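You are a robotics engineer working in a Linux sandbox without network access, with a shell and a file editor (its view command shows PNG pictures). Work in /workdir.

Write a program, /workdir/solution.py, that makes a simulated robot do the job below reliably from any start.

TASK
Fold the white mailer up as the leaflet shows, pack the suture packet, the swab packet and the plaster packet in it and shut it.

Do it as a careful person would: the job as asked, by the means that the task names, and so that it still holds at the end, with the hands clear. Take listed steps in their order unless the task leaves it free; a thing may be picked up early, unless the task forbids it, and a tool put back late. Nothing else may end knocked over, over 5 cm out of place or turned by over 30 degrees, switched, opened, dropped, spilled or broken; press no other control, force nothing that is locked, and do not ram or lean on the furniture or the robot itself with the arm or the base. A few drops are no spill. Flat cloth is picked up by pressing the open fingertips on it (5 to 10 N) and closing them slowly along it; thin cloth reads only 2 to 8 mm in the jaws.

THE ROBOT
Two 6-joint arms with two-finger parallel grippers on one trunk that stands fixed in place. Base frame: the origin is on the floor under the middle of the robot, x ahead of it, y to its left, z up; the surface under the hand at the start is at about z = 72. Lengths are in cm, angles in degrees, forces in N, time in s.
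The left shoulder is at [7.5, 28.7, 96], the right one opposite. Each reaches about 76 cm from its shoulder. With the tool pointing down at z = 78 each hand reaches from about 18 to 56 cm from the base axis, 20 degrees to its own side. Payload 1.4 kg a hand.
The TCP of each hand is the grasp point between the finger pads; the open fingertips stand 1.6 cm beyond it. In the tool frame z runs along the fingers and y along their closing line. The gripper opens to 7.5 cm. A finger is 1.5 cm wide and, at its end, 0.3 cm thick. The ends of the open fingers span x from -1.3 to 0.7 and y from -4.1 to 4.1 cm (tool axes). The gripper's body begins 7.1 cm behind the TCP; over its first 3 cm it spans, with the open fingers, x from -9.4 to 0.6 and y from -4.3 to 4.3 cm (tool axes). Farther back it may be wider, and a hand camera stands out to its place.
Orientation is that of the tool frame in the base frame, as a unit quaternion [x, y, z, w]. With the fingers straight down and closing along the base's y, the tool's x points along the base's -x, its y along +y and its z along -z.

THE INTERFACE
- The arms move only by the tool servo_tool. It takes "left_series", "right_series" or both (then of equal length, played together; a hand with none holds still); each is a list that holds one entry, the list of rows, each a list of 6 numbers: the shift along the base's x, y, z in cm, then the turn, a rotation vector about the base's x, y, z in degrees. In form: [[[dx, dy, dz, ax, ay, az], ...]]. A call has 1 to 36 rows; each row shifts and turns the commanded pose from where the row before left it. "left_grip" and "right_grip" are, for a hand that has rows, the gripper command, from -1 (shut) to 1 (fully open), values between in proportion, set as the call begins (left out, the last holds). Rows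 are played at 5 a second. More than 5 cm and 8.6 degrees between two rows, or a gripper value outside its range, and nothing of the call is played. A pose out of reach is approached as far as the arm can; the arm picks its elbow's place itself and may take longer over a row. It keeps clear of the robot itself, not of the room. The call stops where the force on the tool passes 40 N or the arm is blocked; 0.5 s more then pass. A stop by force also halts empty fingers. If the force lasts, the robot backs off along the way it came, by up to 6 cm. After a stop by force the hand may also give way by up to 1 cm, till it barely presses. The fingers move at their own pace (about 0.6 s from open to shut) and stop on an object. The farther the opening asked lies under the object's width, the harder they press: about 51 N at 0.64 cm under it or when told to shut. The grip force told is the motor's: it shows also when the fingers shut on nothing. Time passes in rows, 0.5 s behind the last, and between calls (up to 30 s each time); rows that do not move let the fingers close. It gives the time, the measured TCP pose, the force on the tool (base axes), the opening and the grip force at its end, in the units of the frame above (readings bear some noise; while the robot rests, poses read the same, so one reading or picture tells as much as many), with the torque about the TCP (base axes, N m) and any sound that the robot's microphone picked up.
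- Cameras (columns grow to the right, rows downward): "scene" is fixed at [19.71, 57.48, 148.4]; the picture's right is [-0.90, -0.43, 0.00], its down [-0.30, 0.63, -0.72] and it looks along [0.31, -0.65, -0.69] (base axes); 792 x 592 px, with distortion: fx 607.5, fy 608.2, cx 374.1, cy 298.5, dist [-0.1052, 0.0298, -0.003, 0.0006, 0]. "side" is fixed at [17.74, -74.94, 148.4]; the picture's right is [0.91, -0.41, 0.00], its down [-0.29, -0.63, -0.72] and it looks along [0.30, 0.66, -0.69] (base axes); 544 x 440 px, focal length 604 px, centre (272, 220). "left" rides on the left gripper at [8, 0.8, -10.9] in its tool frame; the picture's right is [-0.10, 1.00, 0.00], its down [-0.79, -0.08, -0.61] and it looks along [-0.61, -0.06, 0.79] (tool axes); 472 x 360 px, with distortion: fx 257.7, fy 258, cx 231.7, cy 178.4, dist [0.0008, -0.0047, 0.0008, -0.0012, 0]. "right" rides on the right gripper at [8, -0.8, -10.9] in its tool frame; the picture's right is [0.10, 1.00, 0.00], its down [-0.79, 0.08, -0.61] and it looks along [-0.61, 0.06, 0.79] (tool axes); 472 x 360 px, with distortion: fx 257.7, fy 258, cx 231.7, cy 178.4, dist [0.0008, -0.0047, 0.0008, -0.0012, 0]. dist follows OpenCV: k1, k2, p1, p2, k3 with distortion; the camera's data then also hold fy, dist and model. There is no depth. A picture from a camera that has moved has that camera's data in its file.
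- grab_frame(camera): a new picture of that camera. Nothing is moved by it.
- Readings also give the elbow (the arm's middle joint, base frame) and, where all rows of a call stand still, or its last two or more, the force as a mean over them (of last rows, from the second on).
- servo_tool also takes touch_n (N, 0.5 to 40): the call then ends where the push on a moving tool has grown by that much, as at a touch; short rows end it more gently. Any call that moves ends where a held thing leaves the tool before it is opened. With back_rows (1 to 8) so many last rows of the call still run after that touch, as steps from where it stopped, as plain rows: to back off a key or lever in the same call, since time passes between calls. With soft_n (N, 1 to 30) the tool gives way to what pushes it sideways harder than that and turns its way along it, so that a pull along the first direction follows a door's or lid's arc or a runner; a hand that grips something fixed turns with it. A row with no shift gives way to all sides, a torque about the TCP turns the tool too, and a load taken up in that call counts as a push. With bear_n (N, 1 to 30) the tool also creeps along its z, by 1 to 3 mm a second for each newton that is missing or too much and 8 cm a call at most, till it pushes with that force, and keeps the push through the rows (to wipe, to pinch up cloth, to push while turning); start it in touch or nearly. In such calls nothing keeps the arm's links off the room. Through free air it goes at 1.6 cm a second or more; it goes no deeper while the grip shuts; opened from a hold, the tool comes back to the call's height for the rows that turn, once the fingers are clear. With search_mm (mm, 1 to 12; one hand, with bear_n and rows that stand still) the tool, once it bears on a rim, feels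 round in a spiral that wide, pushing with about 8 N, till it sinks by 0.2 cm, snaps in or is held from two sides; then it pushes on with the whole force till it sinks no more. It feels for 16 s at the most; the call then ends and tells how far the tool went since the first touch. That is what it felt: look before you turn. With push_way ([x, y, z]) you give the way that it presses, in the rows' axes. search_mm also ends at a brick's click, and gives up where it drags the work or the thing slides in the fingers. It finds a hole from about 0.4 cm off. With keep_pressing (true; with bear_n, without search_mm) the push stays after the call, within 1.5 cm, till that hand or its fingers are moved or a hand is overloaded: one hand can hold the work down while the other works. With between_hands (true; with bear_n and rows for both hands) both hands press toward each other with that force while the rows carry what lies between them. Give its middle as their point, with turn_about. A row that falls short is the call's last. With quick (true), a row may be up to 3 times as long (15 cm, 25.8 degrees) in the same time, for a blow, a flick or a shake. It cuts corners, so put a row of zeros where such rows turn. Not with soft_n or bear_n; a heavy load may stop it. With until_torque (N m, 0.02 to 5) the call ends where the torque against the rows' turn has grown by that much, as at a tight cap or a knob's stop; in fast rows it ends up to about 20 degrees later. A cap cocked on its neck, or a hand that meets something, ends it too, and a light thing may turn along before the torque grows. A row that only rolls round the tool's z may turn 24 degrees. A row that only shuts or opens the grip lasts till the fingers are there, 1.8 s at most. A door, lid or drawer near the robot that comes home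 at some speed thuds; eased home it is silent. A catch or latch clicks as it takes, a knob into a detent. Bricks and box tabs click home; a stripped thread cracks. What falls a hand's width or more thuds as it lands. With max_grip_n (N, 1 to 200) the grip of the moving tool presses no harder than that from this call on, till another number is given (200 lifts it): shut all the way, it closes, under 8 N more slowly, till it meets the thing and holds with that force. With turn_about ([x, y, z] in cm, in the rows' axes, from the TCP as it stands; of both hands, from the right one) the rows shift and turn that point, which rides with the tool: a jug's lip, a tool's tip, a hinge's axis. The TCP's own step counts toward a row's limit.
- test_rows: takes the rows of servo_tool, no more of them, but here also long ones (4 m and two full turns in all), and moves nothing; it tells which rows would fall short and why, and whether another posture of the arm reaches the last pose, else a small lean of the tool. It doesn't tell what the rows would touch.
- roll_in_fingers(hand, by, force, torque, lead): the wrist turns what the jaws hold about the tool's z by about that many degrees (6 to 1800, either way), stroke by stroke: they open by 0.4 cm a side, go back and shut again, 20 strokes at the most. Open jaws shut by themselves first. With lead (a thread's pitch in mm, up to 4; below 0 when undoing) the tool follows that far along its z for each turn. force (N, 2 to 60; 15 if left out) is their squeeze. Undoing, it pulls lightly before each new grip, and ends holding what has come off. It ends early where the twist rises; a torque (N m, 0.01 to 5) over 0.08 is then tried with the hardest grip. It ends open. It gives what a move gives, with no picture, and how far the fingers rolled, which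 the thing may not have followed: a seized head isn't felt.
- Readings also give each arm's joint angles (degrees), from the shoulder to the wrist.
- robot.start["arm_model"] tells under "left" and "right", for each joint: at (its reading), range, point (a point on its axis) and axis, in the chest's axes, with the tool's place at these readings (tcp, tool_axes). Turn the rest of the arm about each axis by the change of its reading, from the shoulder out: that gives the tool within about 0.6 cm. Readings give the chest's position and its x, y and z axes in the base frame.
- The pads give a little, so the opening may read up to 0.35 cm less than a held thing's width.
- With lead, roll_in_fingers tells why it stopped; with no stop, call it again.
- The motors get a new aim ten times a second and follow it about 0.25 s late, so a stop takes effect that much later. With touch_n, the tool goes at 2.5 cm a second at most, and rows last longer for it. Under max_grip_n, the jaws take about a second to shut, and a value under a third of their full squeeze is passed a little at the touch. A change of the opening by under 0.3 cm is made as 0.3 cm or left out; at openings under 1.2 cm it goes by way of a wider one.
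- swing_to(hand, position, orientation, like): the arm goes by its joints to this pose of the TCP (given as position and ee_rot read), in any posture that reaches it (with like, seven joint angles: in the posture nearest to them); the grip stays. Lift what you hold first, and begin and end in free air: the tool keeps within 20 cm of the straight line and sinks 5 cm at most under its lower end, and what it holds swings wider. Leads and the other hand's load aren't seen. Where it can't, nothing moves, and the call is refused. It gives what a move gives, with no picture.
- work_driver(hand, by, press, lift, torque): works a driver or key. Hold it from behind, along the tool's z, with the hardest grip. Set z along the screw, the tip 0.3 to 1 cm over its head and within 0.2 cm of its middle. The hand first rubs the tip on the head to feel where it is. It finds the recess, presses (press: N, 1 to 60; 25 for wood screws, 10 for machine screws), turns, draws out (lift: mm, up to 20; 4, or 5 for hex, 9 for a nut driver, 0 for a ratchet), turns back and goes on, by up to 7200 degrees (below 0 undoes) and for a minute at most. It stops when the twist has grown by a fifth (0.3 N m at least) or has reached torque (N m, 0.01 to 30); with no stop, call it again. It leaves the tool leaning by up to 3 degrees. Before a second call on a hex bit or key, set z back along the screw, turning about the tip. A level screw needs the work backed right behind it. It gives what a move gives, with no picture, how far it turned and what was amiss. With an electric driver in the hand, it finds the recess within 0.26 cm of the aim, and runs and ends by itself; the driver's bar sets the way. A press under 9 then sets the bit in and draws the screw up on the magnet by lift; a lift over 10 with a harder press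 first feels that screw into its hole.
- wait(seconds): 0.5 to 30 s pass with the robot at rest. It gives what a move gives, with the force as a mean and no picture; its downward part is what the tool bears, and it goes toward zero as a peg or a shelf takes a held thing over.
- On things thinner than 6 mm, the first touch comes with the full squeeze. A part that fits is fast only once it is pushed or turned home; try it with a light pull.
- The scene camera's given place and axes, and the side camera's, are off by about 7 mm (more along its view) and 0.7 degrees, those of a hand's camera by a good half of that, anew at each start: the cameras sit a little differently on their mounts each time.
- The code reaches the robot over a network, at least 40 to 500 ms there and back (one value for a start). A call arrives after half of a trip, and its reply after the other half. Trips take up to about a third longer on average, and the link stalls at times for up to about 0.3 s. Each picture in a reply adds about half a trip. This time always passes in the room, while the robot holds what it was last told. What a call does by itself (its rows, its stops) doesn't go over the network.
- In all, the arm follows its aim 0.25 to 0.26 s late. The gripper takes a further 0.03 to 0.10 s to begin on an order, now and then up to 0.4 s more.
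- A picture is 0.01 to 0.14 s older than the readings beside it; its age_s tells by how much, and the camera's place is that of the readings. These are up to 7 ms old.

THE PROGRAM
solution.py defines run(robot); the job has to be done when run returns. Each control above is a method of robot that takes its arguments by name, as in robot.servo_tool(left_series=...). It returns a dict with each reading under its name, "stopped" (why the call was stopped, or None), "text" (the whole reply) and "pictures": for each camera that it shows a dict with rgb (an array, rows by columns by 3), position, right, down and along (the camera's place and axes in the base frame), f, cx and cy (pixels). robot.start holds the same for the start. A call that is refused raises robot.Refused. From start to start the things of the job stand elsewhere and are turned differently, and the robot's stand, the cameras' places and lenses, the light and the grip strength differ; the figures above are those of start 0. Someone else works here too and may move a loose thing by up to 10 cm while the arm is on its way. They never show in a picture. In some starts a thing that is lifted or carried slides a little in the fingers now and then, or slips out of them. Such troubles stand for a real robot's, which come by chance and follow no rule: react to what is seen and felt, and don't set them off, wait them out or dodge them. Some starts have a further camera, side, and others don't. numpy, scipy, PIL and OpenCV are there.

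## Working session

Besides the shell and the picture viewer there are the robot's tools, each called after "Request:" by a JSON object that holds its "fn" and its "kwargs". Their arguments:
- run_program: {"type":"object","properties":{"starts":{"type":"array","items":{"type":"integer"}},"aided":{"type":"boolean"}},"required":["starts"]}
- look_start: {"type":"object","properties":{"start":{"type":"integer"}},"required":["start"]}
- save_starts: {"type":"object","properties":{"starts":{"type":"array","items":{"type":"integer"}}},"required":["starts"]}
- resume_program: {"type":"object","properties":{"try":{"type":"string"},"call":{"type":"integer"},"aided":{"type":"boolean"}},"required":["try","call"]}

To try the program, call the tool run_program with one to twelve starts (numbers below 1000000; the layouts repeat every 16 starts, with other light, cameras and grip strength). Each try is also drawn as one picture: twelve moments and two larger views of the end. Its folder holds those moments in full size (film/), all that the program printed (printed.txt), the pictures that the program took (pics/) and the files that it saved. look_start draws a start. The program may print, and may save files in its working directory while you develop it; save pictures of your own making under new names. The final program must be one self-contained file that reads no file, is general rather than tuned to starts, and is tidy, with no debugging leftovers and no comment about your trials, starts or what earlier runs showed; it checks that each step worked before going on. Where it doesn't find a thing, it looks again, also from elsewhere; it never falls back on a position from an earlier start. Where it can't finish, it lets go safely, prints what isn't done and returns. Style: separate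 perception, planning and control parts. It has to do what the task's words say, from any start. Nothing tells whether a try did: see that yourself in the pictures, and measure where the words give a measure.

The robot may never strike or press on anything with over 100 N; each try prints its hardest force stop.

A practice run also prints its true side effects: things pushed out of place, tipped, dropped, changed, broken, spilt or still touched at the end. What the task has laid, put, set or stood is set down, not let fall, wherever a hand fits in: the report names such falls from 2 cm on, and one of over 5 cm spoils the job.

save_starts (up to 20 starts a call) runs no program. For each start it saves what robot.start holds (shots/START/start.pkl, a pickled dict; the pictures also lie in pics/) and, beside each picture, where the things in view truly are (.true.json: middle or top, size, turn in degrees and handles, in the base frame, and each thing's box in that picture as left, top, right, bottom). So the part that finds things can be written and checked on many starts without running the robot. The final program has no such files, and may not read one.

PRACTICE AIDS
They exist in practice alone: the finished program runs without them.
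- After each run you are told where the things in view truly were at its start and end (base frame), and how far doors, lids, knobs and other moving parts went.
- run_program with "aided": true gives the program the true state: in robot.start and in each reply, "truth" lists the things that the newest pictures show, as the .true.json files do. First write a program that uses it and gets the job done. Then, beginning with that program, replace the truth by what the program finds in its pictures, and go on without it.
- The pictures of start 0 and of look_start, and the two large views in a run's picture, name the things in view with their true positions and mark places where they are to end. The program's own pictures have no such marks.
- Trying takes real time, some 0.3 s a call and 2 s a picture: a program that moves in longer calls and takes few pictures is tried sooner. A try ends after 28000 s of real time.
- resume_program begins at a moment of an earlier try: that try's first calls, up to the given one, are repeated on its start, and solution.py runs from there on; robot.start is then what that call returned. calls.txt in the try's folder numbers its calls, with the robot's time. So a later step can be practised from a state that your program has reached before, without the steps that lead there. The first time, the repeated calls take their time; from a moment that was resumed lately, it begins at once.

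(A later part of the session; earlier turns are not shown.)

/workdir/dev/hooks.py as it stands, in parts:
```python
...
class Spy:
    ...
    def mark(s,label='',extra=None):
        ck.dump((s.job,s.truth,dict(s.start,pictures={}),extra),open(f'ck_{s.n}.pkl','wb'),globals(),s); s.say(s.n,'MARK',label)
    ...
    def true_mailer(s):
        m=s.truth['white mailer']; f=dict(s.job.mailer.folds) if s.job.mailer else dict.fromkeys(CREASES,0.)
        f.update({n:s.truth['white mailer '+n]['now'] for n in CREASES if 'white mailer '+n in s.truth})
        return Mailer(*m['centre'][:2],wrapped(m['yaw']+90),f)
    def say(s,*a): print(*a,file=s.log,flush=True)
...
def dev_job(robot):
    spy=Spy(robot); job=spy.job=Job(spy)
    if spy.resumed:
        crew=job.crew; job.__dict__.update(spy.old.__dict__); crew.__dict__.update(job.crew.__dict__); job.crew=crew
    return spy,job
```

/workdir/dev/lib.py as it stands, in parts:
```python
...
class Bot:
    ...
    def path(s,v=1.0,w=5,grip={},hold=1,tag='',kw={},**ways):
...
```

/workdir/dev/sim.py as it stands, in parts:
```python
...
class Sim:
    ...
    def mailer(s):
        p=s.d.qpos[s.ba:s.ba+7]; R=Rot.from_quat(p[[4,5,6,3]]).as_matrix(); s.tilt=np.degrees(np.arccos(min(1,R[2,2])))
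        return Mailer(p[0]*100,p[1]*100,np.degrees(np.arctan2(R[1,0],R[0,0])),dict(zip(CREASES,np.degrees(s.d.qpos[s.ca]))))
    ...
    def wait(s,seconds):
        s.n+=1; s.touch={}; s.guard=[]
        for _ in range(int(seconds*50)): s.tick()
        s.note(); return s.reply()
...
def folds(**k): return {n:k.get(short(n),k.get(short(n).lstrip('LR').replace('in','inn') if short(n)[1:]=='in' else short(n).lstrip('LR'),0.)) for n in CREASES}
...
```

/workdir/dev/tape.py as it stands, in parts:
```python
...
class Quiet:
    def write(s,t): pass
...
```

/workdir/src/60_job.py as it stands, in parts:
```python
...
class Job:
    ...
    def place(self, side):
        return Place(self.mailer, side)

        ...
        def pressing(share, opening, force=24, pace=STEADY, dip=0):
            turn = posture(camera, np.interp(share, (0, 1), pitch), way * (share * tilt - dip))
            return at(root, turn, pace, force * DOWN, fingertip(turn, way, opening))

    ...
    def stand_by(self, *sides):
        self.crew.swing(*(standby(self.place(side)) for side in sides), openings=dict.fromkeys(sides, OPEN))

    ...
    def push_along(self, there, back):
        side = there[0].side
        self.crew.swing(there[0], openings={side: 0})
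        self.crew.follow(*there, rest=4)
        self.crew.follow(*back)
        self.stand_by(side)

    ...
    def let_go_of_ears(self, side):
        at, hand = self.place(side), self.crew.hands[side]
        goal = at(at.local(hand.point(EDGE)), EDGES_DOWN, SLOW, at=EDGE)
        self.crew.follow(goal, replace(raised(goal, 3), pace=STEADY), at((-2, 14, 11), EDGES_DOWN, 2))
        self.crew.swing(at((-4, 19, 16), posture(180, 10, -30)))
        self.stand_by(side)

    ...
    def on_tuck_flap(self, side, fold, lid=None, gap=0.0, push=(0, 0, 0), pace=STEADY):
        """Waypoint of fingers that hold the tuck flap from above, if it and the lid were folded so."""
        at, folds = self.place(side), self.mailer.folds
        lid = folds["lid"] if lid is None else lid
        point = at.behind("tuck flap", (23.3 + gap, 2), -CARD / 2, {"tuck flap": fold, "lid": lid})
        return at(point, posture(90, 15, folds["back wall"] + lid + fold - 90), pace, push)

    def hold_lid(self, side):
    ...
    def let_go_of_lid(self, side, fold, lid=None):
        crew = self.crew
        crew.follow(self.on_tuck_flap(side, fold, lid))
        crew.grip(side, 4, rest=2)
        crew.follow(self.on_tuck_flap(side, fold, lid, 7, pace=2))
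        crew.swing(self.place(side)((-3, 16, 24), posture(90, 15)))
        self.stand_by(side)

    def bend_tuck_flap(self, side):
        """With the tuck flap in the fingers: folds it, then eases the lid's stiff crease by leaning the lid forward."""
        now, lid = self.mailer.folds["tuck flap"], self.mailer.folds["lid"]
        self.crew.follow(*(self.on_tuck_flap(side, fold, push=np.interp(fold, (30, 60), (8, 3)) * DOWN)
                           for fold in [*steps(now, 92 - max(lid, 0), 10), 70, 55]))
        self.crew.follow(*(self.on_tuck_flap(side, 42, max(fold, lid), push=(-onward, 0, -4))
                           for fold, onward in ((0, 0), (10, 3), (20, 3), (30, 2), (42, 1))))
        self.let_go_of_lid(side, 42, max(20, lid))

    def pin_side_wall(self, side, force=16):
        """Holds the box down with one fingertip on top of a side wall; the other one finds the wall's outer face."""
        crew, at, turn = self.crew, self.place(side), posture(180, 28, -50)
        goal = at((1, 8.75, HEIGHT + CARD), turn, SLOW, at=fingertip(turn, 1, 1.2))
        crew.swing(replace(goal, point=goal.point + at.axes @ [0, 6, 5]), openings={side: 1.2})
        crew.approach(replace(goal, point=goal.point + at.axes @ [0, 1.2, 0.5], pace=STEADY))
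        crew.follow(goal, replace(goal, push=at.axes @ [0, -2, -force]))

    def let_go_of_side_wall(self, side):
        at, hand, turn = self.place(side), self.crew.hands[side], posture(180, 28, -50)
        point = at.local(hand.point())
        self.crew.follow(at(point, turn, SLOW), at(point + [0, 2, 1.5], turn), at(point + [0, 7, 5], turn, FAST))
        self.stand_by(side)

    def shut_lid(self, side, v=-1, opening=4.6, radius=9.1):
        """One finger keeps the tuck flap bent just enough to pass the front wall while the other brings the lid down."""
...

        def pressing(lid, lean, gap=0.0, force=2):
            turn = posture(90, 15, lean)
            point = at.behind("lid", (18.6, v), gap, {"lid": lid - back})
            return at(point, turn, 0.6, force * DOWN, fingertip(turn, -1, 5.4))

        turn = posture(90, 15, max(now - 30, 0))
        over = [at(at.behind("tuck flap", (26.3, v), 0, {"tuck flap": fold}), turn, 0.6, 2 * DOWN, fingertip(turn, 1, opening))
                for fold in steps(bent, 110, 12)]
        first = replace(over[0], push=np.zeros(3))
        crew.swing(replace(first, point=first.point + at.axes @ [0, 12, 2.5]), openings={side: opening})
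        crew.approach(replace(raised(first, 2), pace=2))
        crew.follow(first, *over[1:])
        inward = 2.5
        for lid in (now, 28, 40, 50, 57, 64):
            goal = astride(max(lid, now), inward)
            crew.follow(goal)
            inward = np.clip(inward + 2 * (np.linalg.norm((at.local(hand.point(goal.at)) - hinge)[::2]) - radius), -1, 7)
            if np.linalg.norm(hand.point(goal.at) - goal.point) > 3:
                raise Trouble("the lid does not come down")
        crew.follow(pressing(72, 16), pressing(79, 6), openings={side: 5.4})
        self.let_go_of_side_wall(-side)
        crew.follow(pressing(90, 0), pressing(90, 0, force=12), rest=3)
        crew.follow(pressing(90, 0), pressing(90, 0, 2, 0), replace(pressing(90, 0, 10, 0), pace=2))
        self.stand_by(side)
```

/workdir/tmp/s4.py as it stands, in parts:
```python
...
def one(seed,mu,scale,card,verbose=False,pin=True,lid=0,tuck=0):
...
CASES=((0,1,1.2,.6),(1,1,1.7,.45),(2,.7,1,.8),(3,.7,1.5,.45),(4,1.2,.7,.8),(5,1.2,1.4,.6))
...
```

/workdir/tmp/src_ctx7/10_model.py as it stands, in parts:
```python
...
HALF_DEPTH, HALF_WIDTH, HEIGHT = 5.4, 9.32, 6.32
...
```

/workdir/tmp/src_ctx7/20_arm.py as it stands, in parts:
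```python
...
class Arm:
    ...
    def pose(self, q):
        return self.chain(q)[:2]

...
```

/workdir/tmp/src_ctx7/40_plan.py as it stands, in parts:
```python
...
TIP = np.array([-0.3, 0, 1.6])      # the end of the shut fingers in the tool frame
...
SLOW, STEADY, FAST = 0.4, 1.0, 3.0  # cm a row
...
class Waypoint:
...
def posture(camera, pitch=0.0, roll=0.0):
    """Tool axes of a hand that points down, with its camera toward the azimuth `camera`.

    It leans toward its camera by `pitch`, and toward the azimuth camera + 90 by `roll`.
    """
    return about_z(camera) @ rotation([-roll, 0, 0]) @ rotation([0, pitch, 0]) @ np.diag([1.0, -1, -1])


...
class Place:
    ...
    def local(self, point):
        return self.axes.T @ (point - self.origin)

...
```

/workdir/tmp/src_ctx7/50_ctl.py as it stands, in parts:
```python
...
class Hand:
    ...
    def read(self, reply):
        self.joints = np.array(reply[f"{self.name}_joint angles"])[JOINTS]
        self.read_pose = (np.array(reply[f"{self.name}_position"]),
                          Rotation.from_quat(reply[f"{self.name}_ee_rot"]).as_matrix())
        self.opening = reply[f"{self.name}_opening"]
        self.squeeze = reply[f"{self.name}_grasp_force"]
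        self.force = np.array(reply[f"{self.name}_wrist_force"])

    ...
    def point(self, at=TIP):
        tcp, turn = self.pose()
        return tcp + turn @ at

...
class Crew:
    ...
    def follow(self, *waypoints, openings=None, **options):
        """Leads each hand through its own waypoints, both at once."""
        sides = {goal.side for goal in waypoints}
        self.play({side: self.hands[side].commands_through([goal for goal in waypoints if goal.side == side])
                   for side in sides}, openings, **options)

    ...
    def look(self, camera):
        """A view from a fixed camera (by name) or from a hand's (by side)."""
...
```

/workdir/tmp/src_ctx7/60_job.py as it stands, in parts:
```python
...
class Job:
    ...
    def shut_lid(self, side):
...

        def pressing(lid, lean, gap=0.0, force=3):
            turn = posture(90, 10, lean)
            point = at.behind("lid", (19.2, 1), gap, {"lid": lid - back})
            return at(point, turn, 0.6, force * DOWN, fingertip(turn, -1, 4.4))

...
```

```bash
cd /workdir && python3 - <<'E'
s=open('src/60_job.py').read()
s=s.replace('''self.on_tuck_flap(side, 42, max(fold, lid), push=(-onward, 0, -4))
                           for fold, onward in ((0, 0), (10, 3), (20, 3), (30, 2), (42, 1))))
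        self.let_go_of_lid(side, 42, max(20, lid))''','''self.on_tuck_flap(side, 42 - 0.4 * fold, max(fold, lid), push=(-onward, 0, -4))
                           for fold, onward in ((0, 0), (10, 3), (20, 3), (30, 2), (38, 1))))
        self.let_go_of_lid(side, 42, max(16, lid))''')
s=s.replace('''        point = at.local(hand.point())
        self.crew.follow(at(point, turn, SLOW), at(point + [0, 2, 1.5], turn), at(point + [0, 7, 5], turn, FAST))
''','''        goal = Waypoint(side, hand.point(), hand.pose()[1], np.zeros(3), TIP, SLOW)
        self.crew.follow(goal, *(replace(goal, point=goal.point + at.axes @ shift, pace=pace)
                                 for shift, pace in (([0, 0.5, 0.2], SLOW), ([0, 2.5, 0.6], STEADY), ([0, 7, 5], FAST))))
''').replace("at, hand, turn = self.place(side), self.crew.hands[side], posture(180, 28, -50)\n        goal = Waypoint","at, hand = self.place(side), self.crew.hands[side]\n        goal = Waypoint")
open('src/60_job.py','w').write(s)
E
python3 tmp/s4.py | cut -c1-30,120-;  python3 -c "
import sys; sys.path.insert(0,'tmp')
from s4 import *
import sim as S
S.Sim.watch=('lid','tuck'); S.Sim.who='lr'; S.Sim.every=3
one(*CASES[4],True)" | cut -c1-420 | tail -22
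```

```text
0 1 1.2 0.6 max120 :0/54 :36/28/102 40Y-4:79/98 40Y-4:92/88 40Y-4:91/88
1 1 1.7 0.45 max120 :1/53 :38/65/102 40Y-4:75/100 40Y-4:92/88 40Y-4:91/89 40Y-4:90/90
2 0.7 1 0.8 max116 :1/55 :39/23/100 Y-4:74/100 Y-4:74/101 Y-4:92/88 Y-4:91/88
3 0.7 1.5 0.45 max117 :1/54 :4 :71/101 Y-4:74/101 Y-4:92/88 Y-4:91/89
4 1.2 0.7 0.8 max126 :0/55 :38 :74/101 42Y-6:88/92 42Y-6:92/88 42Y-6:91/88
5 1.2 1.4 0.6 max123 :-1/55 :3 :64/103 Y-7:74/101 40Y-7:92/88 40Y-7:91/89
10 1 1.2 0.6 max122 :-0/53 :38:69/102 Y-4:77/99 Y-4:78/99 40Y-4:92/88 40Y-4:91/88 40Y-4:91/89
11 1 1.7 0.45 max121 :1/54 :40:67/102 Y-3:77/99 40Y-3:92/88 40Y-3:91/89 40Y-3:90/90
12 0.7 1 0.8 max115 :6/54 :44/4/115 :75/100 Y-5:78/99 Y-5:92/88 Y-5:91/88
13 0.7 1.5 0.45 max115 :2/53 :1 Y-3:76/100 Y-3:92/88 Y-3:91/88
14 1.2 0.7 0.8 max121 :0/54 :301 43Y-8T14:86/93 42Y-11:86/93 42Y-11:92/88 42Y-11:91/88
15 1.2 1.4 0.6 max125 :3/56 :364/125 :69/124 :68/102 Y-6:77/100 Y-6:92/88 Y-6:91/89 Y-6:90/90
     22 41.0 -0.5 T0 lid=36 tuck=120 l.fa0>lid:1.0 l.fb0>tuck:1.7 r.fa0>Rtop:14.1 r.fa0>Rin:1.8 r.fb0>Rout:9.2
     23 41.1 -0.5 T0 lid=40 tuck=120 l.fa0>lid:1.1 l.fb0>tuck:1.9 r.fa0>Rtop:14.3 r.fa0>Rin:1.7 r.fb0>Rout:9.5
     23 41.1 -0.5 T0 lid=46 tuck=120 l.fa0>lid:1.6 l.fb0>tuck:1.7 r.fa0>Rtop:14.4 r.fa0>Rin:1.8 r.fb0>Rout:9.6
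     24 41.1 -0.5 T0 lid=50 tuck=120 l.fa0>lid:1.5 l.fb0>tuck:1.8 r.fa0>Rtop:14.6 r.fa0>Rin:1.8 r.fb0>Rout:9.8
     24 41.1 -0.5 T0 lid=56 tuck=120 l.fa0>lid:1.3 l.fb0>tuck:1.8 r.fa0>Rtop:14.7 r.fa0>Rin:1.8 r.fb0>Rout:10.0
     25 41.1 -0.5 T0 lid=60 tuck=120 l.fa0>lid:1.5 l.fb0>tuck:1.9 r.fa0>Rtop:14.9 r.fa0>Rin:2.4 r.fb0>Rout:10.8
     25 41.1 -0.5 T0 lid=63 tuck=121 l.fa0>lid:0.8 l.fb0>tuck:1.7 r.fa0>Rtop:15.1 r.fa0>Rin:2.0 r.fb0>Rout:10.4
     26 41.1 -0.5 T0 lid=68 tuck=120 l.fb0>tuck:1.8 r.fa0>Rtop:15.1 r.fa0>Rin:2.0 r.fb0>Rout:10.6
     27 41.1 -0.5 T0 lid=70 tuck=111 l.fb0>tuck:1.3 r.fa0>Rtop:15.3 r.fa0>Rin:2.0 r.fb0>Rout:10.9
     27 41.1 -0.5 T0 lid=66 tuck=106 l.fa0>lid:2.7 l.fb0>tuck:1.6 r.fa0>Rtop:15.3 r.fa0>Rin:2.0 r.fb0>Rout:10.9
     27 41.1 -0.5 T0 lid=64 tuck=104 l.fa0>lid:2.5 r.fa0>Rtop:15.6 r.fa0>Rin:1.8 r.fb0>Rout:11.0
     27 41.1 -0.5 T0 lid=67 tuck=103 l.fa0>lid:3.0 r.fa0>Rtop:15.7 r.fa0>Rin:1.8 r.fb0>Rout:10.9
     27 41.1 -0.5 T0 lid=74 tuck=101 l.fa0>lid:2.7 r.fa0>Rtop:15.8 r.fa0>Rin:1.9 r.fb0>Rout:11.1
     28 41.1 -0.5 T0 lid=74 tuck=101 l.fa0>lid:2.7 r.fa0>Rwing:0.9 r.fa0>Rtop:15.2 r.fa0>Rin:1.8 r.fb0>Rout:12.2
     28 41.1 -0.5 T0 lid=75 tuck=100 l.fa0>lid:2.7 r.fa0>Rtop:12.2 r.fa0>Rin:2.0 r.fb0>Rout:12.4
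     28 40.6 -2.3 T0 lid=77 tuck=99 r.fa0>Rtop:10.3 r.fa0>Rin:1.6 r.fb0>Rout:11.9
     28 41.0 -3.7 T6 lid=85 tuck=94 l.fa0>lid:5.0 r.fa0>Rtop:18.8 r.fb0>Rout:14.9
     30 41.9 -6.3 T0 lid=88 tuck=92 l.fa0>lid:1.4
     30 41.9 -6.3 T0 lid=92 tuck=88 l.fa0>lid:7.0
     30 41.9 -6.3 T0 lid=92 tuck=88 l.fa0>lid:12.0
     31 41.9 -6.3 T0 lid=92 tuck=88 l.fa0>lid:7.3
4 1.2 0.7 0.8 max126 ['GUARD 2.4 j4 beam'] :0/55 ['GUARD 2.4 j4 beam'] :38/25 :14/42 :15/43 :16/43 | :16/43 :26/105 :26/123 :36/120 :46/120 :56/120 :63/121 :68/120 :74/101 42Y-6:88/92 42Y-6:92/88 42Y-6:91/88
```

```bash
cd /workdir && python3 - <<'E'
s=open('src/60_job.py').read()
s=s.replace('''(([0, 0.5, 0.2], SLOW), ([0, 2.5, 0.6], STEADY), ([0, 7, 5], FAST))))''','''(([0, 0.8, 0.1], SLOW), ([0, 2.5, 0.6], STEADY), ([0, 7, 5], FAST))),
                         openings={side: 2})''')
s=s.replace("for lid in (now, 28, 40, 50, 57, 64):","for lid in (now, 28, 40, 50, 58, 66):").replace("pressing(72, 16), pressing(79, 6)","pressing(74, 22), pressing(78, 12), pressing(82, 5)").replace("gap=0.0, force=2):\n            turn = posture(90, 15, lean)","gap=0.0, force=3):\n            turn = posture(90, 15, lean)")
s=s.replace("at.axes @ [0, -2, -force]","(at.axes @ [0, -1, -force])").replace("at((1, 8.75, HEIGHT","at((1, 8.85, HEIGHT")
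open('src/60_job.py','w').write(s)
E
python3 tmp/s4.py | cut -c1-30,120-
cat > dev/e6.py <<'E'
def run(robot):
    spy,job=dev_job(robot); crew=job.crew; P=job.place
    def locate(*sides):
        if sides: job.stand_by(*sides)
        for side in sides: crew.look(side)
        job.mailer=spy.true_mailer(); spy.mark(); return job.mailer.folds
    def push(side,way,*a): job.push_along(*way(P(side),*a)); locate(side)
    try:
        for side in(1,-1):
            job.hold_lid(-side); push(side,wing_way)
            if side>0: job.let_go_of_lid(-side,0); locate(1,-1)
        job.pin_side_wall(-1); locate(); crew.look(-1)
        job.bend_tuck_flap(1); locate(1); spy.say(job.mailer.folds['lid'],job.mailer.folds['tuck flap']); job.shut_lid(1); locate(1,-1); crew.wait(20); crew.look(-1); crew.look('scene')
    except Trouble as e: print('TROUBLE',e)
E
python3 build.py dev/e6.py
```

```text
0 1 1.2 0.6 max120 :0/54 :36/28/99 :92/88 :91/88 :91/89
1 1 1.7 0.45 max119 :1/53 :38/76/100 :77/100 :92/88 :91/89 :90/90
2 0.7 1 0.8 max115 :1/55 :39/20/98 :92/88 :91/88
3 0.7 1.5 0.45 max117 :1/54 :4 :78/99 :80/98 :92/88 :91/89
4 1.2 0.7 0.8 max127 :0/55 :38 :84/95 :92/88 :91/88
5 1.2 1.4 0.6 max123 :-1/55 :3 :71/102 :73/101 :74/101 :92/88 :91/89
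10 1 1.2 0.6 max122 :-0/53 :3871/122 :77/99 :78/99 :92/88 :91/88 :91/89
11 1 1.7 0.45 max121 :1/53 :40 :77/99 :78/99 :92/88 :91/89 :90/90
12 0.7 1 0.8 max115 :6/54 :43/80/97 :81/97 :82/97 :92/88 :91/88
13 0.7 1.5 0.45 max116 :2/53 :7 :92/88 :91/88 :91/89
14 1.2 0.7 0.8 max123 :0/54 :3 :70/120 :80/98 :92/88 :91/88
15 1.2 1.4 0.6 max125 :3/56 :3:72/125 :76/100 :77/100 :92/88 :91/89 :90/90
```

```bash
cd /workdir && ls && cat dev/resume.txt && cat dev/e6.py && wc -l src/* && ls runs | tail -5
```

```text
build.py
dev
pics
runs
shots
solution.py
src
start0
tmp
tools_mosaic.py
044_start3 346
def run(robot):
    spy,job=dev_job(robot); crew=job.crew; P=job.place
    def locate(*sides):
        if sides: job.stand_by(*sides)
        for side in sides: crew.look(side)
        job.mailer=spy.true_mailer(); spy.mark(); return job.mailer.folds
    def push(side,way,*a): job.push_along(*way(P(side),*a)); locate(side)
    try:
        for side in(1,-1):
            job.hold_lid(-side); push(side,wing_way)
            if side>0: job.let_go_of_lid(-side,0); locate(1,-1)
        job.pin_side_wall(-1); locate(); crew.look(-1)
        job.bend_tuck_flap(1); locate(1); spy.say(job.mailer.folds['lid'],job.mailer.folds['tuck flap']); job.shut_lid(1); locate(1,-1); crew.wait(20); crew.look(-1); crew.look('scene')
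    except Trouble as e: print('TROUBLE',e)
   65 src/00_head.py
   95 src/10_model.py
  120 src/20_arm.py
  216 src/30_see.py
  153 src/40_plan.py
  167 src/50_ctl.py
  308 src/60_job.py
 1124 total
042_start3
043_start3
044_start3
045_start3
046_start3
```

```bash
cd /workdir && cat src/60_job.py
```

```text
# ======================================================================================
# The job
# ======================================================================================

class Job:
    def __init__(self, robot):
        self.crew = Crew(robot)
        self.mailer, self.pins = None, {}

    def place(self, side):
        return Place(self.mailer, side)

    def pinch_fold(self, side, crease, camera, way, length, now, tilt=48, pitch=(0, 0), most_inset=2.0, bite=19):
        """Straddles a flap, one finger on the card inside its crease and one behind its edge, and rolls it up."""
        crew, at, hand = self.crew, self.place(side), self.crew.hands[side]
        inward = way * about_z(camera)[:, 1]
        inset = np.clip(OPEN - 0.45 - length * cosd(now) - CARD * sind(now), 0, most_inset)
        root, flat = np.array([*crease, CARD]) + inset * inward, now < 5

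        def pressing(share, opening, force=24, pace=STEADY, dip=0):
            turn = posture(camera, np.interp(share, (0, 1), pitch), way * (share * tilt - dip))
            return at(root, turn, pace, force * DOWN, fingertip(turn, way, opening))

        first = pressing(0, OPEN, 0, SLOW, dip=4 if flat else -1)
        crew.swing(raised(first, 8), openings={side: OPEN})
        crew.approach(raised(first, 1.5))
        crew.follow(first, replace(first, push=24 * DOWN))
        root[:2] = at.local(hand.point(first.at))[:2]
        crew.follow(pressing(0, OPEN - 0.6, pace=0.1, dip=4 if flat else -1), openings={side: 0}, max_grip_n=bite if flat else 9, rest=3)
        if now < 20:
            crew.follow(pressing(0.5, hand.opening - 0.3), pressing(1, hand.opening - 0.8, 16))
        else:
            for share in (0.17, 0.33, 0.5, 0.67, 0.83, 1, 1, 1, 1, 1):
                narrower = max(hand.opening - 0.9, 0)
                crew.follow(pressing(share, max(hand.opening - 0.5, 0), 24 - 8 * share), openings={side: narrower}, max_grip_n=12)
        held = hand.squeeze > 3
        for share, force in ((0.9, 5), (0.7, 2), (0.4, 0)):
            wider = min(hand.opening + 2, OPEN)
            crew.follow(pressing(share, wider, force, 2), openings={side: wider}, max_grip_n=200)
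            root += 0.3 * inward
        crew.follow(raised(pressing(0.2, OPEN, 0), 1.5), raised(pressing(0.1, OPEN, 0, 2), 9), openings={side: OPEN})
        return held

    def stand_by(self, *sides):
        self.crew.swing(*(standby(self.place(side)) for side in sides), openings=dict.fromkeys(sides, OPEN))

    def pin(self, side, point, turn, force=20, opening=0):
        """Holds the mailer down with the fingertips."""
        crew, at = self.crew, self.place(side)
        goal = at(point, turn, SLOW, at=lowest(turn))
        crew.swing(raised(goal, 12), openings={side: opening})
        crew.approach(replace(raised(goal, 1.5), pace=STEADY))
        crew.follow(goal, replace(goal, push=force * DOWN))
        self.pins[side] = point, turn, goal.at, force

    def unpin(self, side):
        _, turn, corner, _ = self.pins.pop(side)
        at = self.place(side)
        goal = at(at.local(self.crew.hands[side].point(corner)), turn, SLOW, at=corner)
        self.crew.follow(goal, raised(goal, 1.5), replace(raised(goal, 12), pace=FAST))
        self.stand_by(side)

    def push_along(self, there, back):
        side = there[0].side
        self.crew.swing(there[0], openings={side: 0})
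        self.crew.follow(*there, rest=4)
        self.crew.follow(*back)
        self.stand_by(side)

    def drag(self, side, goal):
        """Slides the mailer to a goal (x, y, yaw) with the hand that pins it."""
        point, turn, corner, force = self.pins[side]
        start = np.array([self.mailer.x, self.mailer.y, self.mailer.yaw])
        way, poses = [], start + np.outer(steps(0, 1, 0.1), goal - start)
        for before, after in zip(poses, poses[1:]):
            first, at = (Place(Mailer(*pose), side) for pose in (before, after))
            step = point - at.local(first(point, turn).point)
            way.append(at(point, turn, 0.8, 8 * DOWN + 3 * step / (np.linalg.norm(step) + 0.05), corner))
        self.crew.follow(*way, at(point, turn, push=3 * DOWN, at=corner))
        self.mailer = replace(self.mailer, x=goal[0], y=goal[1], yaw=goal[2])

    def calibrate(self, side):
        crew, views = self.crew, []
        at = Place(Mailer(np.clip(self.mailer.x, 37, 44), np.clip(self.mailer.y, -9, 9), 0), side)
        for point, turn in (((0, 14, 10), posture(180, 10)), ((0, 12, 10), posture(180, 10, 35)),
                            ((-6, 8, 10), posture(90, 25, -30)), ((-4, 8, 10), posture(150, 25, -25)),
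                            ((10, 13, 11), posture(180, 10, -50)), ((6, 10, 10), posture(90, 30, 35)),
                            ((0, 16, 10), posture(90, 35))):
            crew.swing(at(point, turn), openings={side: OPEN})
            views.append(crew.look(side))
        crew.swing(parked(side))
        return calibrate_arm(crew.hands[side].arm, views, self.mailer)

    def hold_upright(self, side, force=10):
        """Presses the edges of the open fingers on both ears and draws them together, which squares both walls."""
        crew, at, hand = self.crew, self.place(side), self.crew.hands[side]
        aims = np.full(2, 90.0)
        first, opening = on_ears(at, aims, 0)
        crew.swing(at((-4, 19, 16), posture(180, 10, -30)), at((-2, 14, 11), EDGES_DOWN), openings={side: opening})
        crew.approach(replace(raised(first, 1.2), pace=STEADY))
        crew.follow(first, replace(first, push=0.7 * force * DOWN))
        higher = np.clip(hand.point(EDGE)[2] - first.point[2], -0.5, 0.5)
        for share in (0.33, 0.67, 1, 1, 1, 1):
            goal, opening = on_ears(at, aims, share)
            crew.follow(replace(raised(goal, higher), push=force * DOWN), openings={side: opening}, max_grip_n=15)
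            if share == 1:
                self.survey(side)
                short = 88 - np.array([self.mailer.folds["front wall"], self.mailer.folds["back wall"]])
                if np.abs(short).max() < 2.5:
                    return True
                aims += np.clip(short, -6, 6)
        return False

    def let_go_of_ears(self, side):
        at, hand = self.place(side), self.crew.hands[side]
        goal = at(at.local(hand.point(EDGE)), EDGES_DOWN, SLOW, at=EDGE)
        self.crew.follow(goal, replace(raised(goal, 3), pace=STEADY), at((-2, 14, 11), EDGES_DOWN, 2))
        self.crew.swing(at((-4, 19, 16), posture(180, 10, -30)))
        self.stand_by(side)

    def lift_side_wall(self, side, pitch=28, u=-1.5):
        """Takes the inner wall by its faces and lifts it, which raises the outer wall."""
        crew, at = self.crew, self.place(side)
        outer, top, inner = (part(side, name) for name in ("outer wall", "wall top", "inner wall"))
        now, bent = self.mailer.folds[outer], self.mailer.folds[top] + self.mailer.folds[inner]

        def at_wall(rise, bend, lever, gap=0.0, opening=0.0, pace=STEADY):
            turn = posture(180, pitch, max(rise + bend, 35) - 90)
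            point = at.behind(inner, (u, 16.3 + lever), gap, {outer: rise, top: 0, inner: bend})
            return at(np.maximum(point, [-np.inf, -np.inf, 0.9]), turn, pace, at=fingertip(turn, -1, opening))

        bend = max(bent, 35 - now)
        first = at_wall(now, bent, 8.5, 1.5, 3.2)
        crew.swing(raised(first, 6), openings={side: 3.2})
        crew.approach(raised(first, 1.5))
        crew.follow(first, at_wall(now, bent, 5.2, 1.2, 3.2), at_wall(now, bend, 4.5, 0, 3.2), at_wall(now, bend, 2.5, 0, 3.2))
        crew.follow(at_wall(now + 12, bend, 2.5, opening=0.3), openings={side: 0}, max_grip_n=12, rest=3)
        held = crew.hands[side].opening > 0.1
        most = np.clip(105 - bent, 50, 72)
        crew.follow(*(at_wall(rise, np.interp(rise, (15, most), (bend, max(bent, 20))), 2.5, opening=0.3)
                      for rise in steps(min(now + 20, most), most, 10)))
        crew.follow(at_wall(40, max(bent, 15), 3.5, 0.5, 4), openings={side: 4}, max_grip_n=200)
        crew.follow(at_wall(40, max(bent, 15), 9, 1.5, 4, 2))
        return held

    def side_wall(self, side, pitch=28, u=-1.5):
        crew, at, hand = self.crew, self.place(side), self.crew.hands[side]
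        outer, top, inner = (part(side, name) for name in ("outer wall", "wall top", "inner wall"))
        now, bent = self.mailer.folds[outer], self.mailer.folds[top] + self.mailer.folds[inner]

        def pushing(rise, bend, lever, gap, lean, opening=0):
            turn = posture(180, pitch, -lean)
            point = at.behind(inner, (u, 16.3 + lever), gap, {outer: rise, top: bend / 3, inner: 2 * bend / 3})
            return at(np.maximum(point, [-np.inf, -np.inf, 0.9]), turn, at=fingertip(turn, 1, opening))

        def astride(v, z, force=0):
            return at((u, v, z), posture(180, pitch), 0.7, force * DOWN)

        crew.swing(pushing(now, bent, 9, 3.5, 45), openings={side: 0})
        crew.follow(replace(pushing(now, bent, 1, 2, 45), pace=2), pushing(max(now + 8, 65), bent, 1, 0.3, 42))
        crew.follow(pushing(68, bent, 1, 0.3, 36, 3.5), openings={side: 3.5})
        crew.follow(pushing(75, bent, 1, 0.3, 30, 7), openings={side: 7})
        crew.follow(pushing(90, bent, 1, 0.1, 28, 7), pushing(90, bent + 15, 3, 0.1, 25, 7),
                    pushing(90, max(bent + 15, 60), 4.3, 0.1, 22, 7),
                    pushing(90, max(bent + 15, 78), 4.5, 0.1, 18, 7), pushing(90, max(bent + 15, 95), 4.5, 0, 12, 7))
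        crew.follow(pushing(88, 118, 4.5, 0, 6, 5.8), openings={side: 5.8})
        crew.follow(astride(7.5, 3.2), openings={side: 5}, max_grip_n=12)
        crew.follow(astride(7.8, 2), openings={side: 4.2})
        crew.follow(astride(8.3, 1.3), openings={side: 3.2})
        crew.follow(astride(8.7, 1.3), openings={side: 2}, max_grip_n=30)
        for _ in range(4):
            crew.follow(astride(9, 1.4), openings={side: 0}, max_grip_n=45, rest=4)
            if hand.opening < 1.15:
                break
            crew.follow(astride(9, 1.4, 10), astride(9, 1.7))
        closed = hand.opening < 1.15
        crew.grip(side, 0, 10, rest=2)
        crew.follow(astride(9, 1.2, 24), rest=2)
        crew.follow(astride(9, 1.4))
        for opening, v in ((3.5, 8.7), (5.5, 8.5), (OPEN, 8.5)):
            crew.follow(astride(v, 2.8), openings={side: opening}, max_grip_n=200)
        crew.follow(astride(8.5, 7), astride(9, 11), replace(astride(14, 14), pace=FAST))
        self.stand_by(side)
        return closed

    def slide(self, side, goal):
        """Takes the standing front wall between the fingers and slides the mailer to a goal (x, y, yaw)."""
        crew, at = self.crew, self.place(side)
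        point = at.behind("front wall", (-9.6, 3), -CARD / 2, {})
        turn = posture(90, 15, 90 - self.mailer.folds["front wall"])
        crew.swing(at(point + [0, 3, 9], turn), openings={side: 5})
        crew.approach(at(point + [0, 0, 4], turn, 2), at(point, turn))
        crew.grip(side, 0, 25)
        start = np.array([self.mailer.x, self.mailer.y, self.mailer.yaw])
        crew.follow(*(Place(Mailer(*start + share * (goal - start)), side)(point, turn) for share in steps(0, 1, 0.2)))
        self.mailer = replace(self.mailer, x=goal[0], y=goal[1], yaw=goal[2])
        crew.grip(side, 5, rest=2)
        crew.follow(self.place(side)(point + [0, 0, 4], turn), self.place(side)(point + [0, 3, 9], turn, FAST))

    def take_packet(self, side, packet, yaw, pitch):
        """Takes a packet across its width, with the hand's camera toward the end that `yaw` turns v to."""
        crew = self.crew
        goal = Place(Mailer(packet.x, packet.y, yaw), side)((0, 0.5, 1.2), posture(90, pitch), at=PADS)
        crew.swing(raised(goal, 9), openings={side: OPEN})
        crew.approach(raised(goal, 3))
        crew.follow(goal)
        crew.grip(side, 0, 10)
        crew.follow(raised(goal, 3), replace(raised(goal, 9), pace=2))
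        return abs(crew.hands[side].opening - packet.width) < 0.8

    def put_in(self, side, packet, level):
        crew, at = self.crew, self.place(side)
        turn = posture(90, 13, 14)
        goal = at((1.2, 0.5, 2.2 + level * 1.6), turn, at=PADS)
        above = at((-1, 0.5, 11), turn, at=PADS)
        crew.swing(at((-3, 20, 12), turn, at=PADS))
        crew.approach(replace(above, pace=2))
        crew.follow(goal)
        crew.grip(side, packet.width + 0.8, 10, rest=2)
        crew.follow(above, at((-3, 16, 14), turn, FAST, at=PADS))

    def on_tuck_flap(self, side, fold, lid=None, gap=0.0, push=(0, 0, 0), pace=STEADY):
        """Waypoint of fingers that hold the tuck flap from above, if it and the lid were folded so."""
        at, folds = self.place(side), self.mailer.folds
        lid = folds["lid"] if lid is None else lid
        point = at.behind("tuck flap", (23.3 + gap, 2), -CARD / 2, {"tuck flap": fold, "lid": lid})
        return at(point, posture(90, 15, folds["back wall"] + lid + fold - 90), pace, push)

    def hold_lid(self, side):
        crew, now = self.crew, self.mailer.folds["tuck flap"]
        above = self.on_tuck_flap(side, now, gap=6.5)
        crew.swing(self.place(side)((0, 16, 26), posture(90, 15)), above, openings={side: 5})
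        crew.approach(above)
        crew.follow(self.on_tuck_flap(side, now))
        crew.grip(side, 0, 40)
        crew.follow(self.on_tuck_flap(side, now, push=8 * DOWN))
        return crew.hands[side].opening > 0.1

    def let_go_of_lid(self, side, fold, lid=None):
        crew = self.crew
        crew.follow(self.on_tuck_flap(side, fold, lid))
        crew.grip(side, 4, rest=2)
        crew.follow(self.on_tuck_flap(side, fold, lid, 7, pace=2))
        crew.swing(self.place(side)((-3, 16, 24), posture(90, 15)))
        self.stand_by(side)

    def bend_tuck_flap(self, side):
        """With the tuck flap in the fingers: folds it, then eases the lid's stiff crease by leaning the lid forward."""
        now, lid = self.mailer.folds["tuck flap"], self.mailer.folds["lid"]
        self.crew.follow(*(self.on_tuck_flap(side, fold, push=np.interp(fold, (30, 60), (8, 3)) * DOWN)
                           for fold in [*steps(now, 92 - max(lid, 0), 10), 70, 55]))
        self.crew.follow(*(self.on_tuck_flap(side, 42 - 0.4 * fold, max(fold, lid), push=(-onward, 0, -4))
                           for fold, onward in ((0, 0), (10, 3), (20, 3), (30, 2), (38, 1))))
        self.let_go_of_lid(side, 42, max(16, lid))

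    def pin_side_wall(self, side, force=16):
        """Holds the box down with one fingertip on top of a side wall; the other one finds the wall's outer face."""
        crew, at, turn = self.crew, self.place(side), posture(180, 28, -50)
        goal = at((1, 8.85, HEIGHT + CARD), turn, SLOW, at=fingertip(turn, 1, 1.2))
        crew.swing(replace(goal, point=goal.point + at.axes @ [0, 6, 5]), openings={side: 1.2})
        crew.approach(replace(goal, point=goal.point + at.axes @ [0, 1.2, 0.5], pace=STEADY))
        crew.follow(goal, replace(goal, push=(at.axes @ [0, -1, -force])))

    def let_go_of_side_wall(self, side):
        at, hand = self.place(side), self.crew.hands[side]
        goal = Waypoint(side, hand.point(), hand.pose()[1], np.zeros(3), TIP, SLOW)
        self.crew.follow(goal, *(replace(goal, point=goal.point + at.axes @ shift, pace=pace)
                                 for shift, pace in (([0, 0.8, 0.1], SLOW), ([0, 2.5, 0.6], STEADY), ([0, 7, 5], FAST))),
                         openings={side: 2})
        self.stand_by(side)

    def shut_lid(self, side, v=-1, opening=4.6, radius=9.1):
        """One finger keeps the tuck flap bent just enough to pass the front wall while the other brings the lid down."""
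        crew, at, hand = self.crew, self.place(side), self.crew.hands[side]
        back = self.mailer.folds["back wall"] - 90
        now, bent = back + self.mailer.folds["lid"], self.mailer.folds["tuck flap"]
        hinge = at.behind("lid", (11.72, v), -CARD / 2, {})

        def astride(lid, inward):
            turn = posture(90, 15, max(lid - 30, 0))
            outward = rotation([0, -lid - 27, 0]) @ -DOWN
            push = -inward * outward + rotation([0, -lid, 0]) @ [-1.5 * (lid > now), 0, 0]
            return at(hinge + radius * outward, turn, 0.7, push, fingertip(turn, 1, opening))

        def pressing(lid, lean, gap=0.0, force=3):
            turn = posture(90, 15, lean)
            point = at.behind("lid", (18.6, v), gap, {"lid": lid - back})
            return at(point, turn, 0.6, force * DOWN, fingertip(turn, -1, 5.4))

        turn = posture(90, 15, max(now - 30, 0))
        over = [at(at.behind("tuck flap", (26.3, v), 0, {"tuck flap": fold}), turn, 0.6, 2 * DOWN, fingertip(turn, 1, opening))
                for fold in steps(bent, 110, 12)]
        first = replace(over[0], push=np.zeros(3))
        crew.swing(replace(first, point=first.point + at.axes @ [0, 12, 2.5]), openings={side: opening})
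        crew.approach(replace(raised(first, 2), pace=2))
        crew.follow(first, *over[1:])
        inward = 2.5
        for lid in (now, 28, 40, 50, 58, 66):
            goal = astride(max(lid, now), inward)
            crew.follow(goal)
            inward = np.clip(inward + 2 * (np.linalg.norm((at.local(hand.point(goal.at)) - hinge)[::2]) - radius), -1, 7)
            if np.linalg.norm(hand.point(goal.at) - goal.point) > 3:
                raise Trouble("the lid does not come down")
        crew.follow(pressing(74, 22), pressing(78, 12), pressing(82, 5), openings={side: 5.4})
        self.let_go_of_side_wall(-side)
        crew.follow(pressing(90, 0), pressing(90, 0, force=12), rest=3)
        crew.follow(pressing(90, 0), pressing(90, 0, 2, 0), replace(pressing(90, 0, 10, 0), pace=2))
        self.stand_by(side)
```

Request:
{"fn": "resume_program", "kwargs": {"try": "044_start3", "call": 346, "aided": true}}

```text
start 3: the program ran to its end; ended at 1060 s after 69 calls; force stops 0; side effects: none; picture: runs/047_start3/film.png
truly, at the start (base frame, cm): white mailer middle [35.3, 5.6, 72.1], turned -92.0 degrees; suture packet middle [37.5, 37.2, 72.8], turned 17.0 degrees; white mailer inside top [35.7, 5.6, 72.3], turned -92.0 degrees; swab packet middle [58.9, 28.5, 72.8], turned -123.0 degrees; plaster packet middle [42.7, -40.2, 72.8], turned -45.0 degrees; suture hank middle [33.8, 58.1, 75.7], turned -90.0 degrees; suture hank middle [33.8, 55.1, 75.7], turned -90.0 degrees; suture hank middle [33.8, 61.1, 75.7], turned -90.0 degrees; suture hank middle [33.8, 52.1, 75.7], turned -90.0 degrees; suture hank middle [33.8, 49.1, 75.7], turned -90.0 degrees; suture hank middle [33.8, 46.1, 75.7], turned -90.0 degrees; hank block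 middle [33.8, 53.5, 73.4], turned -90.0 degrees; white mailer right front ear middle [26.6, -5.5, 72.1], turned to -0.0 degrees (shut 90.0, open 0.0); domed lid middle [48.3, 55.0, 75.5], turned -90.0 degrees; white mailer right outer wall middle [34.9, -6.9, 72.1], turned to -0.0 degrees (shut 90.0, open 0.0); white mailer right wall top middle [34.8, -10.4, 72.1], turned to 0.0 degrees (shut 90.0, open 0.0)
truly, at the end (base frame, cm): white mailer middle [41.7, -0.2, 72.1], turned -92.0 degrees; suture packet middle [43.5, -0.3, 74.7], turned -93.0 degrees; swab packet middle [43.5, 0.0, 76.3], turned 87.0 degrees; white mailer right wall top middle [41.4, -9.2, 78.5], turned to 81.3 degrees (shut 90.0, open 0.0); white mailer left wall top middle [42.0, 8.8, 78.5], turned to 82.4 degrees (shut 90.0, open 0.0); white mailer right lid wing middle [41.0, -8.2, 78.6], turned to 94.0 degrees (shut 90.0, open 0.0); white mailer left lid wing middle [41.5, 7.9, 78.6], turned to 93.9 degrees (shut 90.0, open 0.0); white mailer right outer wall middle [41.4, -9.5, 75.3], turned to 89.6 degrees (shut 90.0, open 0.0); white mailer left outer wall middle [42.0, 9.2, 75.3], turned to 89.6 degrees (shut 90.0, open 0.0); white mailer left inner wall middle [42.0, 8.5, 75.4], turned to 96.9 degrees (shut 90.0, open 0.0); white mailer lid middle [42.3, -0.2, 80.7], turned to 63.4 degrees (shut 90.0, open 0.0); white mailer tuck flap middle [37.1, 0.0, 80.2], turned to 105.6 degrees (shut 90.0, open 0.0); white mailer front wall middle [36.3, 0.0, 75.3], turned to 89.5 degrees (shut 90.0, open 0.0); white mailer back wall middle [47.1, -0.3, 75.3], turned to 91.2 degrees (shut 90.0, open 0.0); suture hank middle [33.8, 46.1, 75.7], turned -90.0 degrees; hank block middle [33.8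, 53.5, 73.4], turned -90.0 degrees
truly, parts that move: white mailer right front ear turns from 90 (shut) to 0 (open) degrees: -0 at the start, -0 to 90.3 on the way, 89.5 at the end; white mailer right outer wall turns from 90 (shut) to 0 (open) degrees: -0 at the start, -0 to 90.5 on the way, 89.6 at the end; white mailer right wall top turns from 90 (shut) to 0 (open) degrees: 0 at the start, 0 to 81.3 on the way, 81.3 at the end; white mailer right lid wing turns from 90 (shut) to 0 (open) degrees: 0 at the start, 0 to 172 on the way, 94 at the end; white mailer left lid wing turns from 90 (shut) to 0 (open) degrees: 0.4 at the start, 0.4 to 172 on the way, 93.9 at the end; white mailer left wall top turns from 90 (shut) to 0 (open) degrees: 82.4 at the start, 82.4 to 82.4 on the way, 82.4 at the end; white mailer left outer wall turns from 90 (shut) to 0 (open) degrees: 89.6 at the start, 89.6 to 89.6 on the way, 89.6 at the end; white mailer left front ear turns from 90 (shut) to 0 (open) degrees: 89.5 at the start, 89.5 to 89.5 on the way, 89.5 at the end
```

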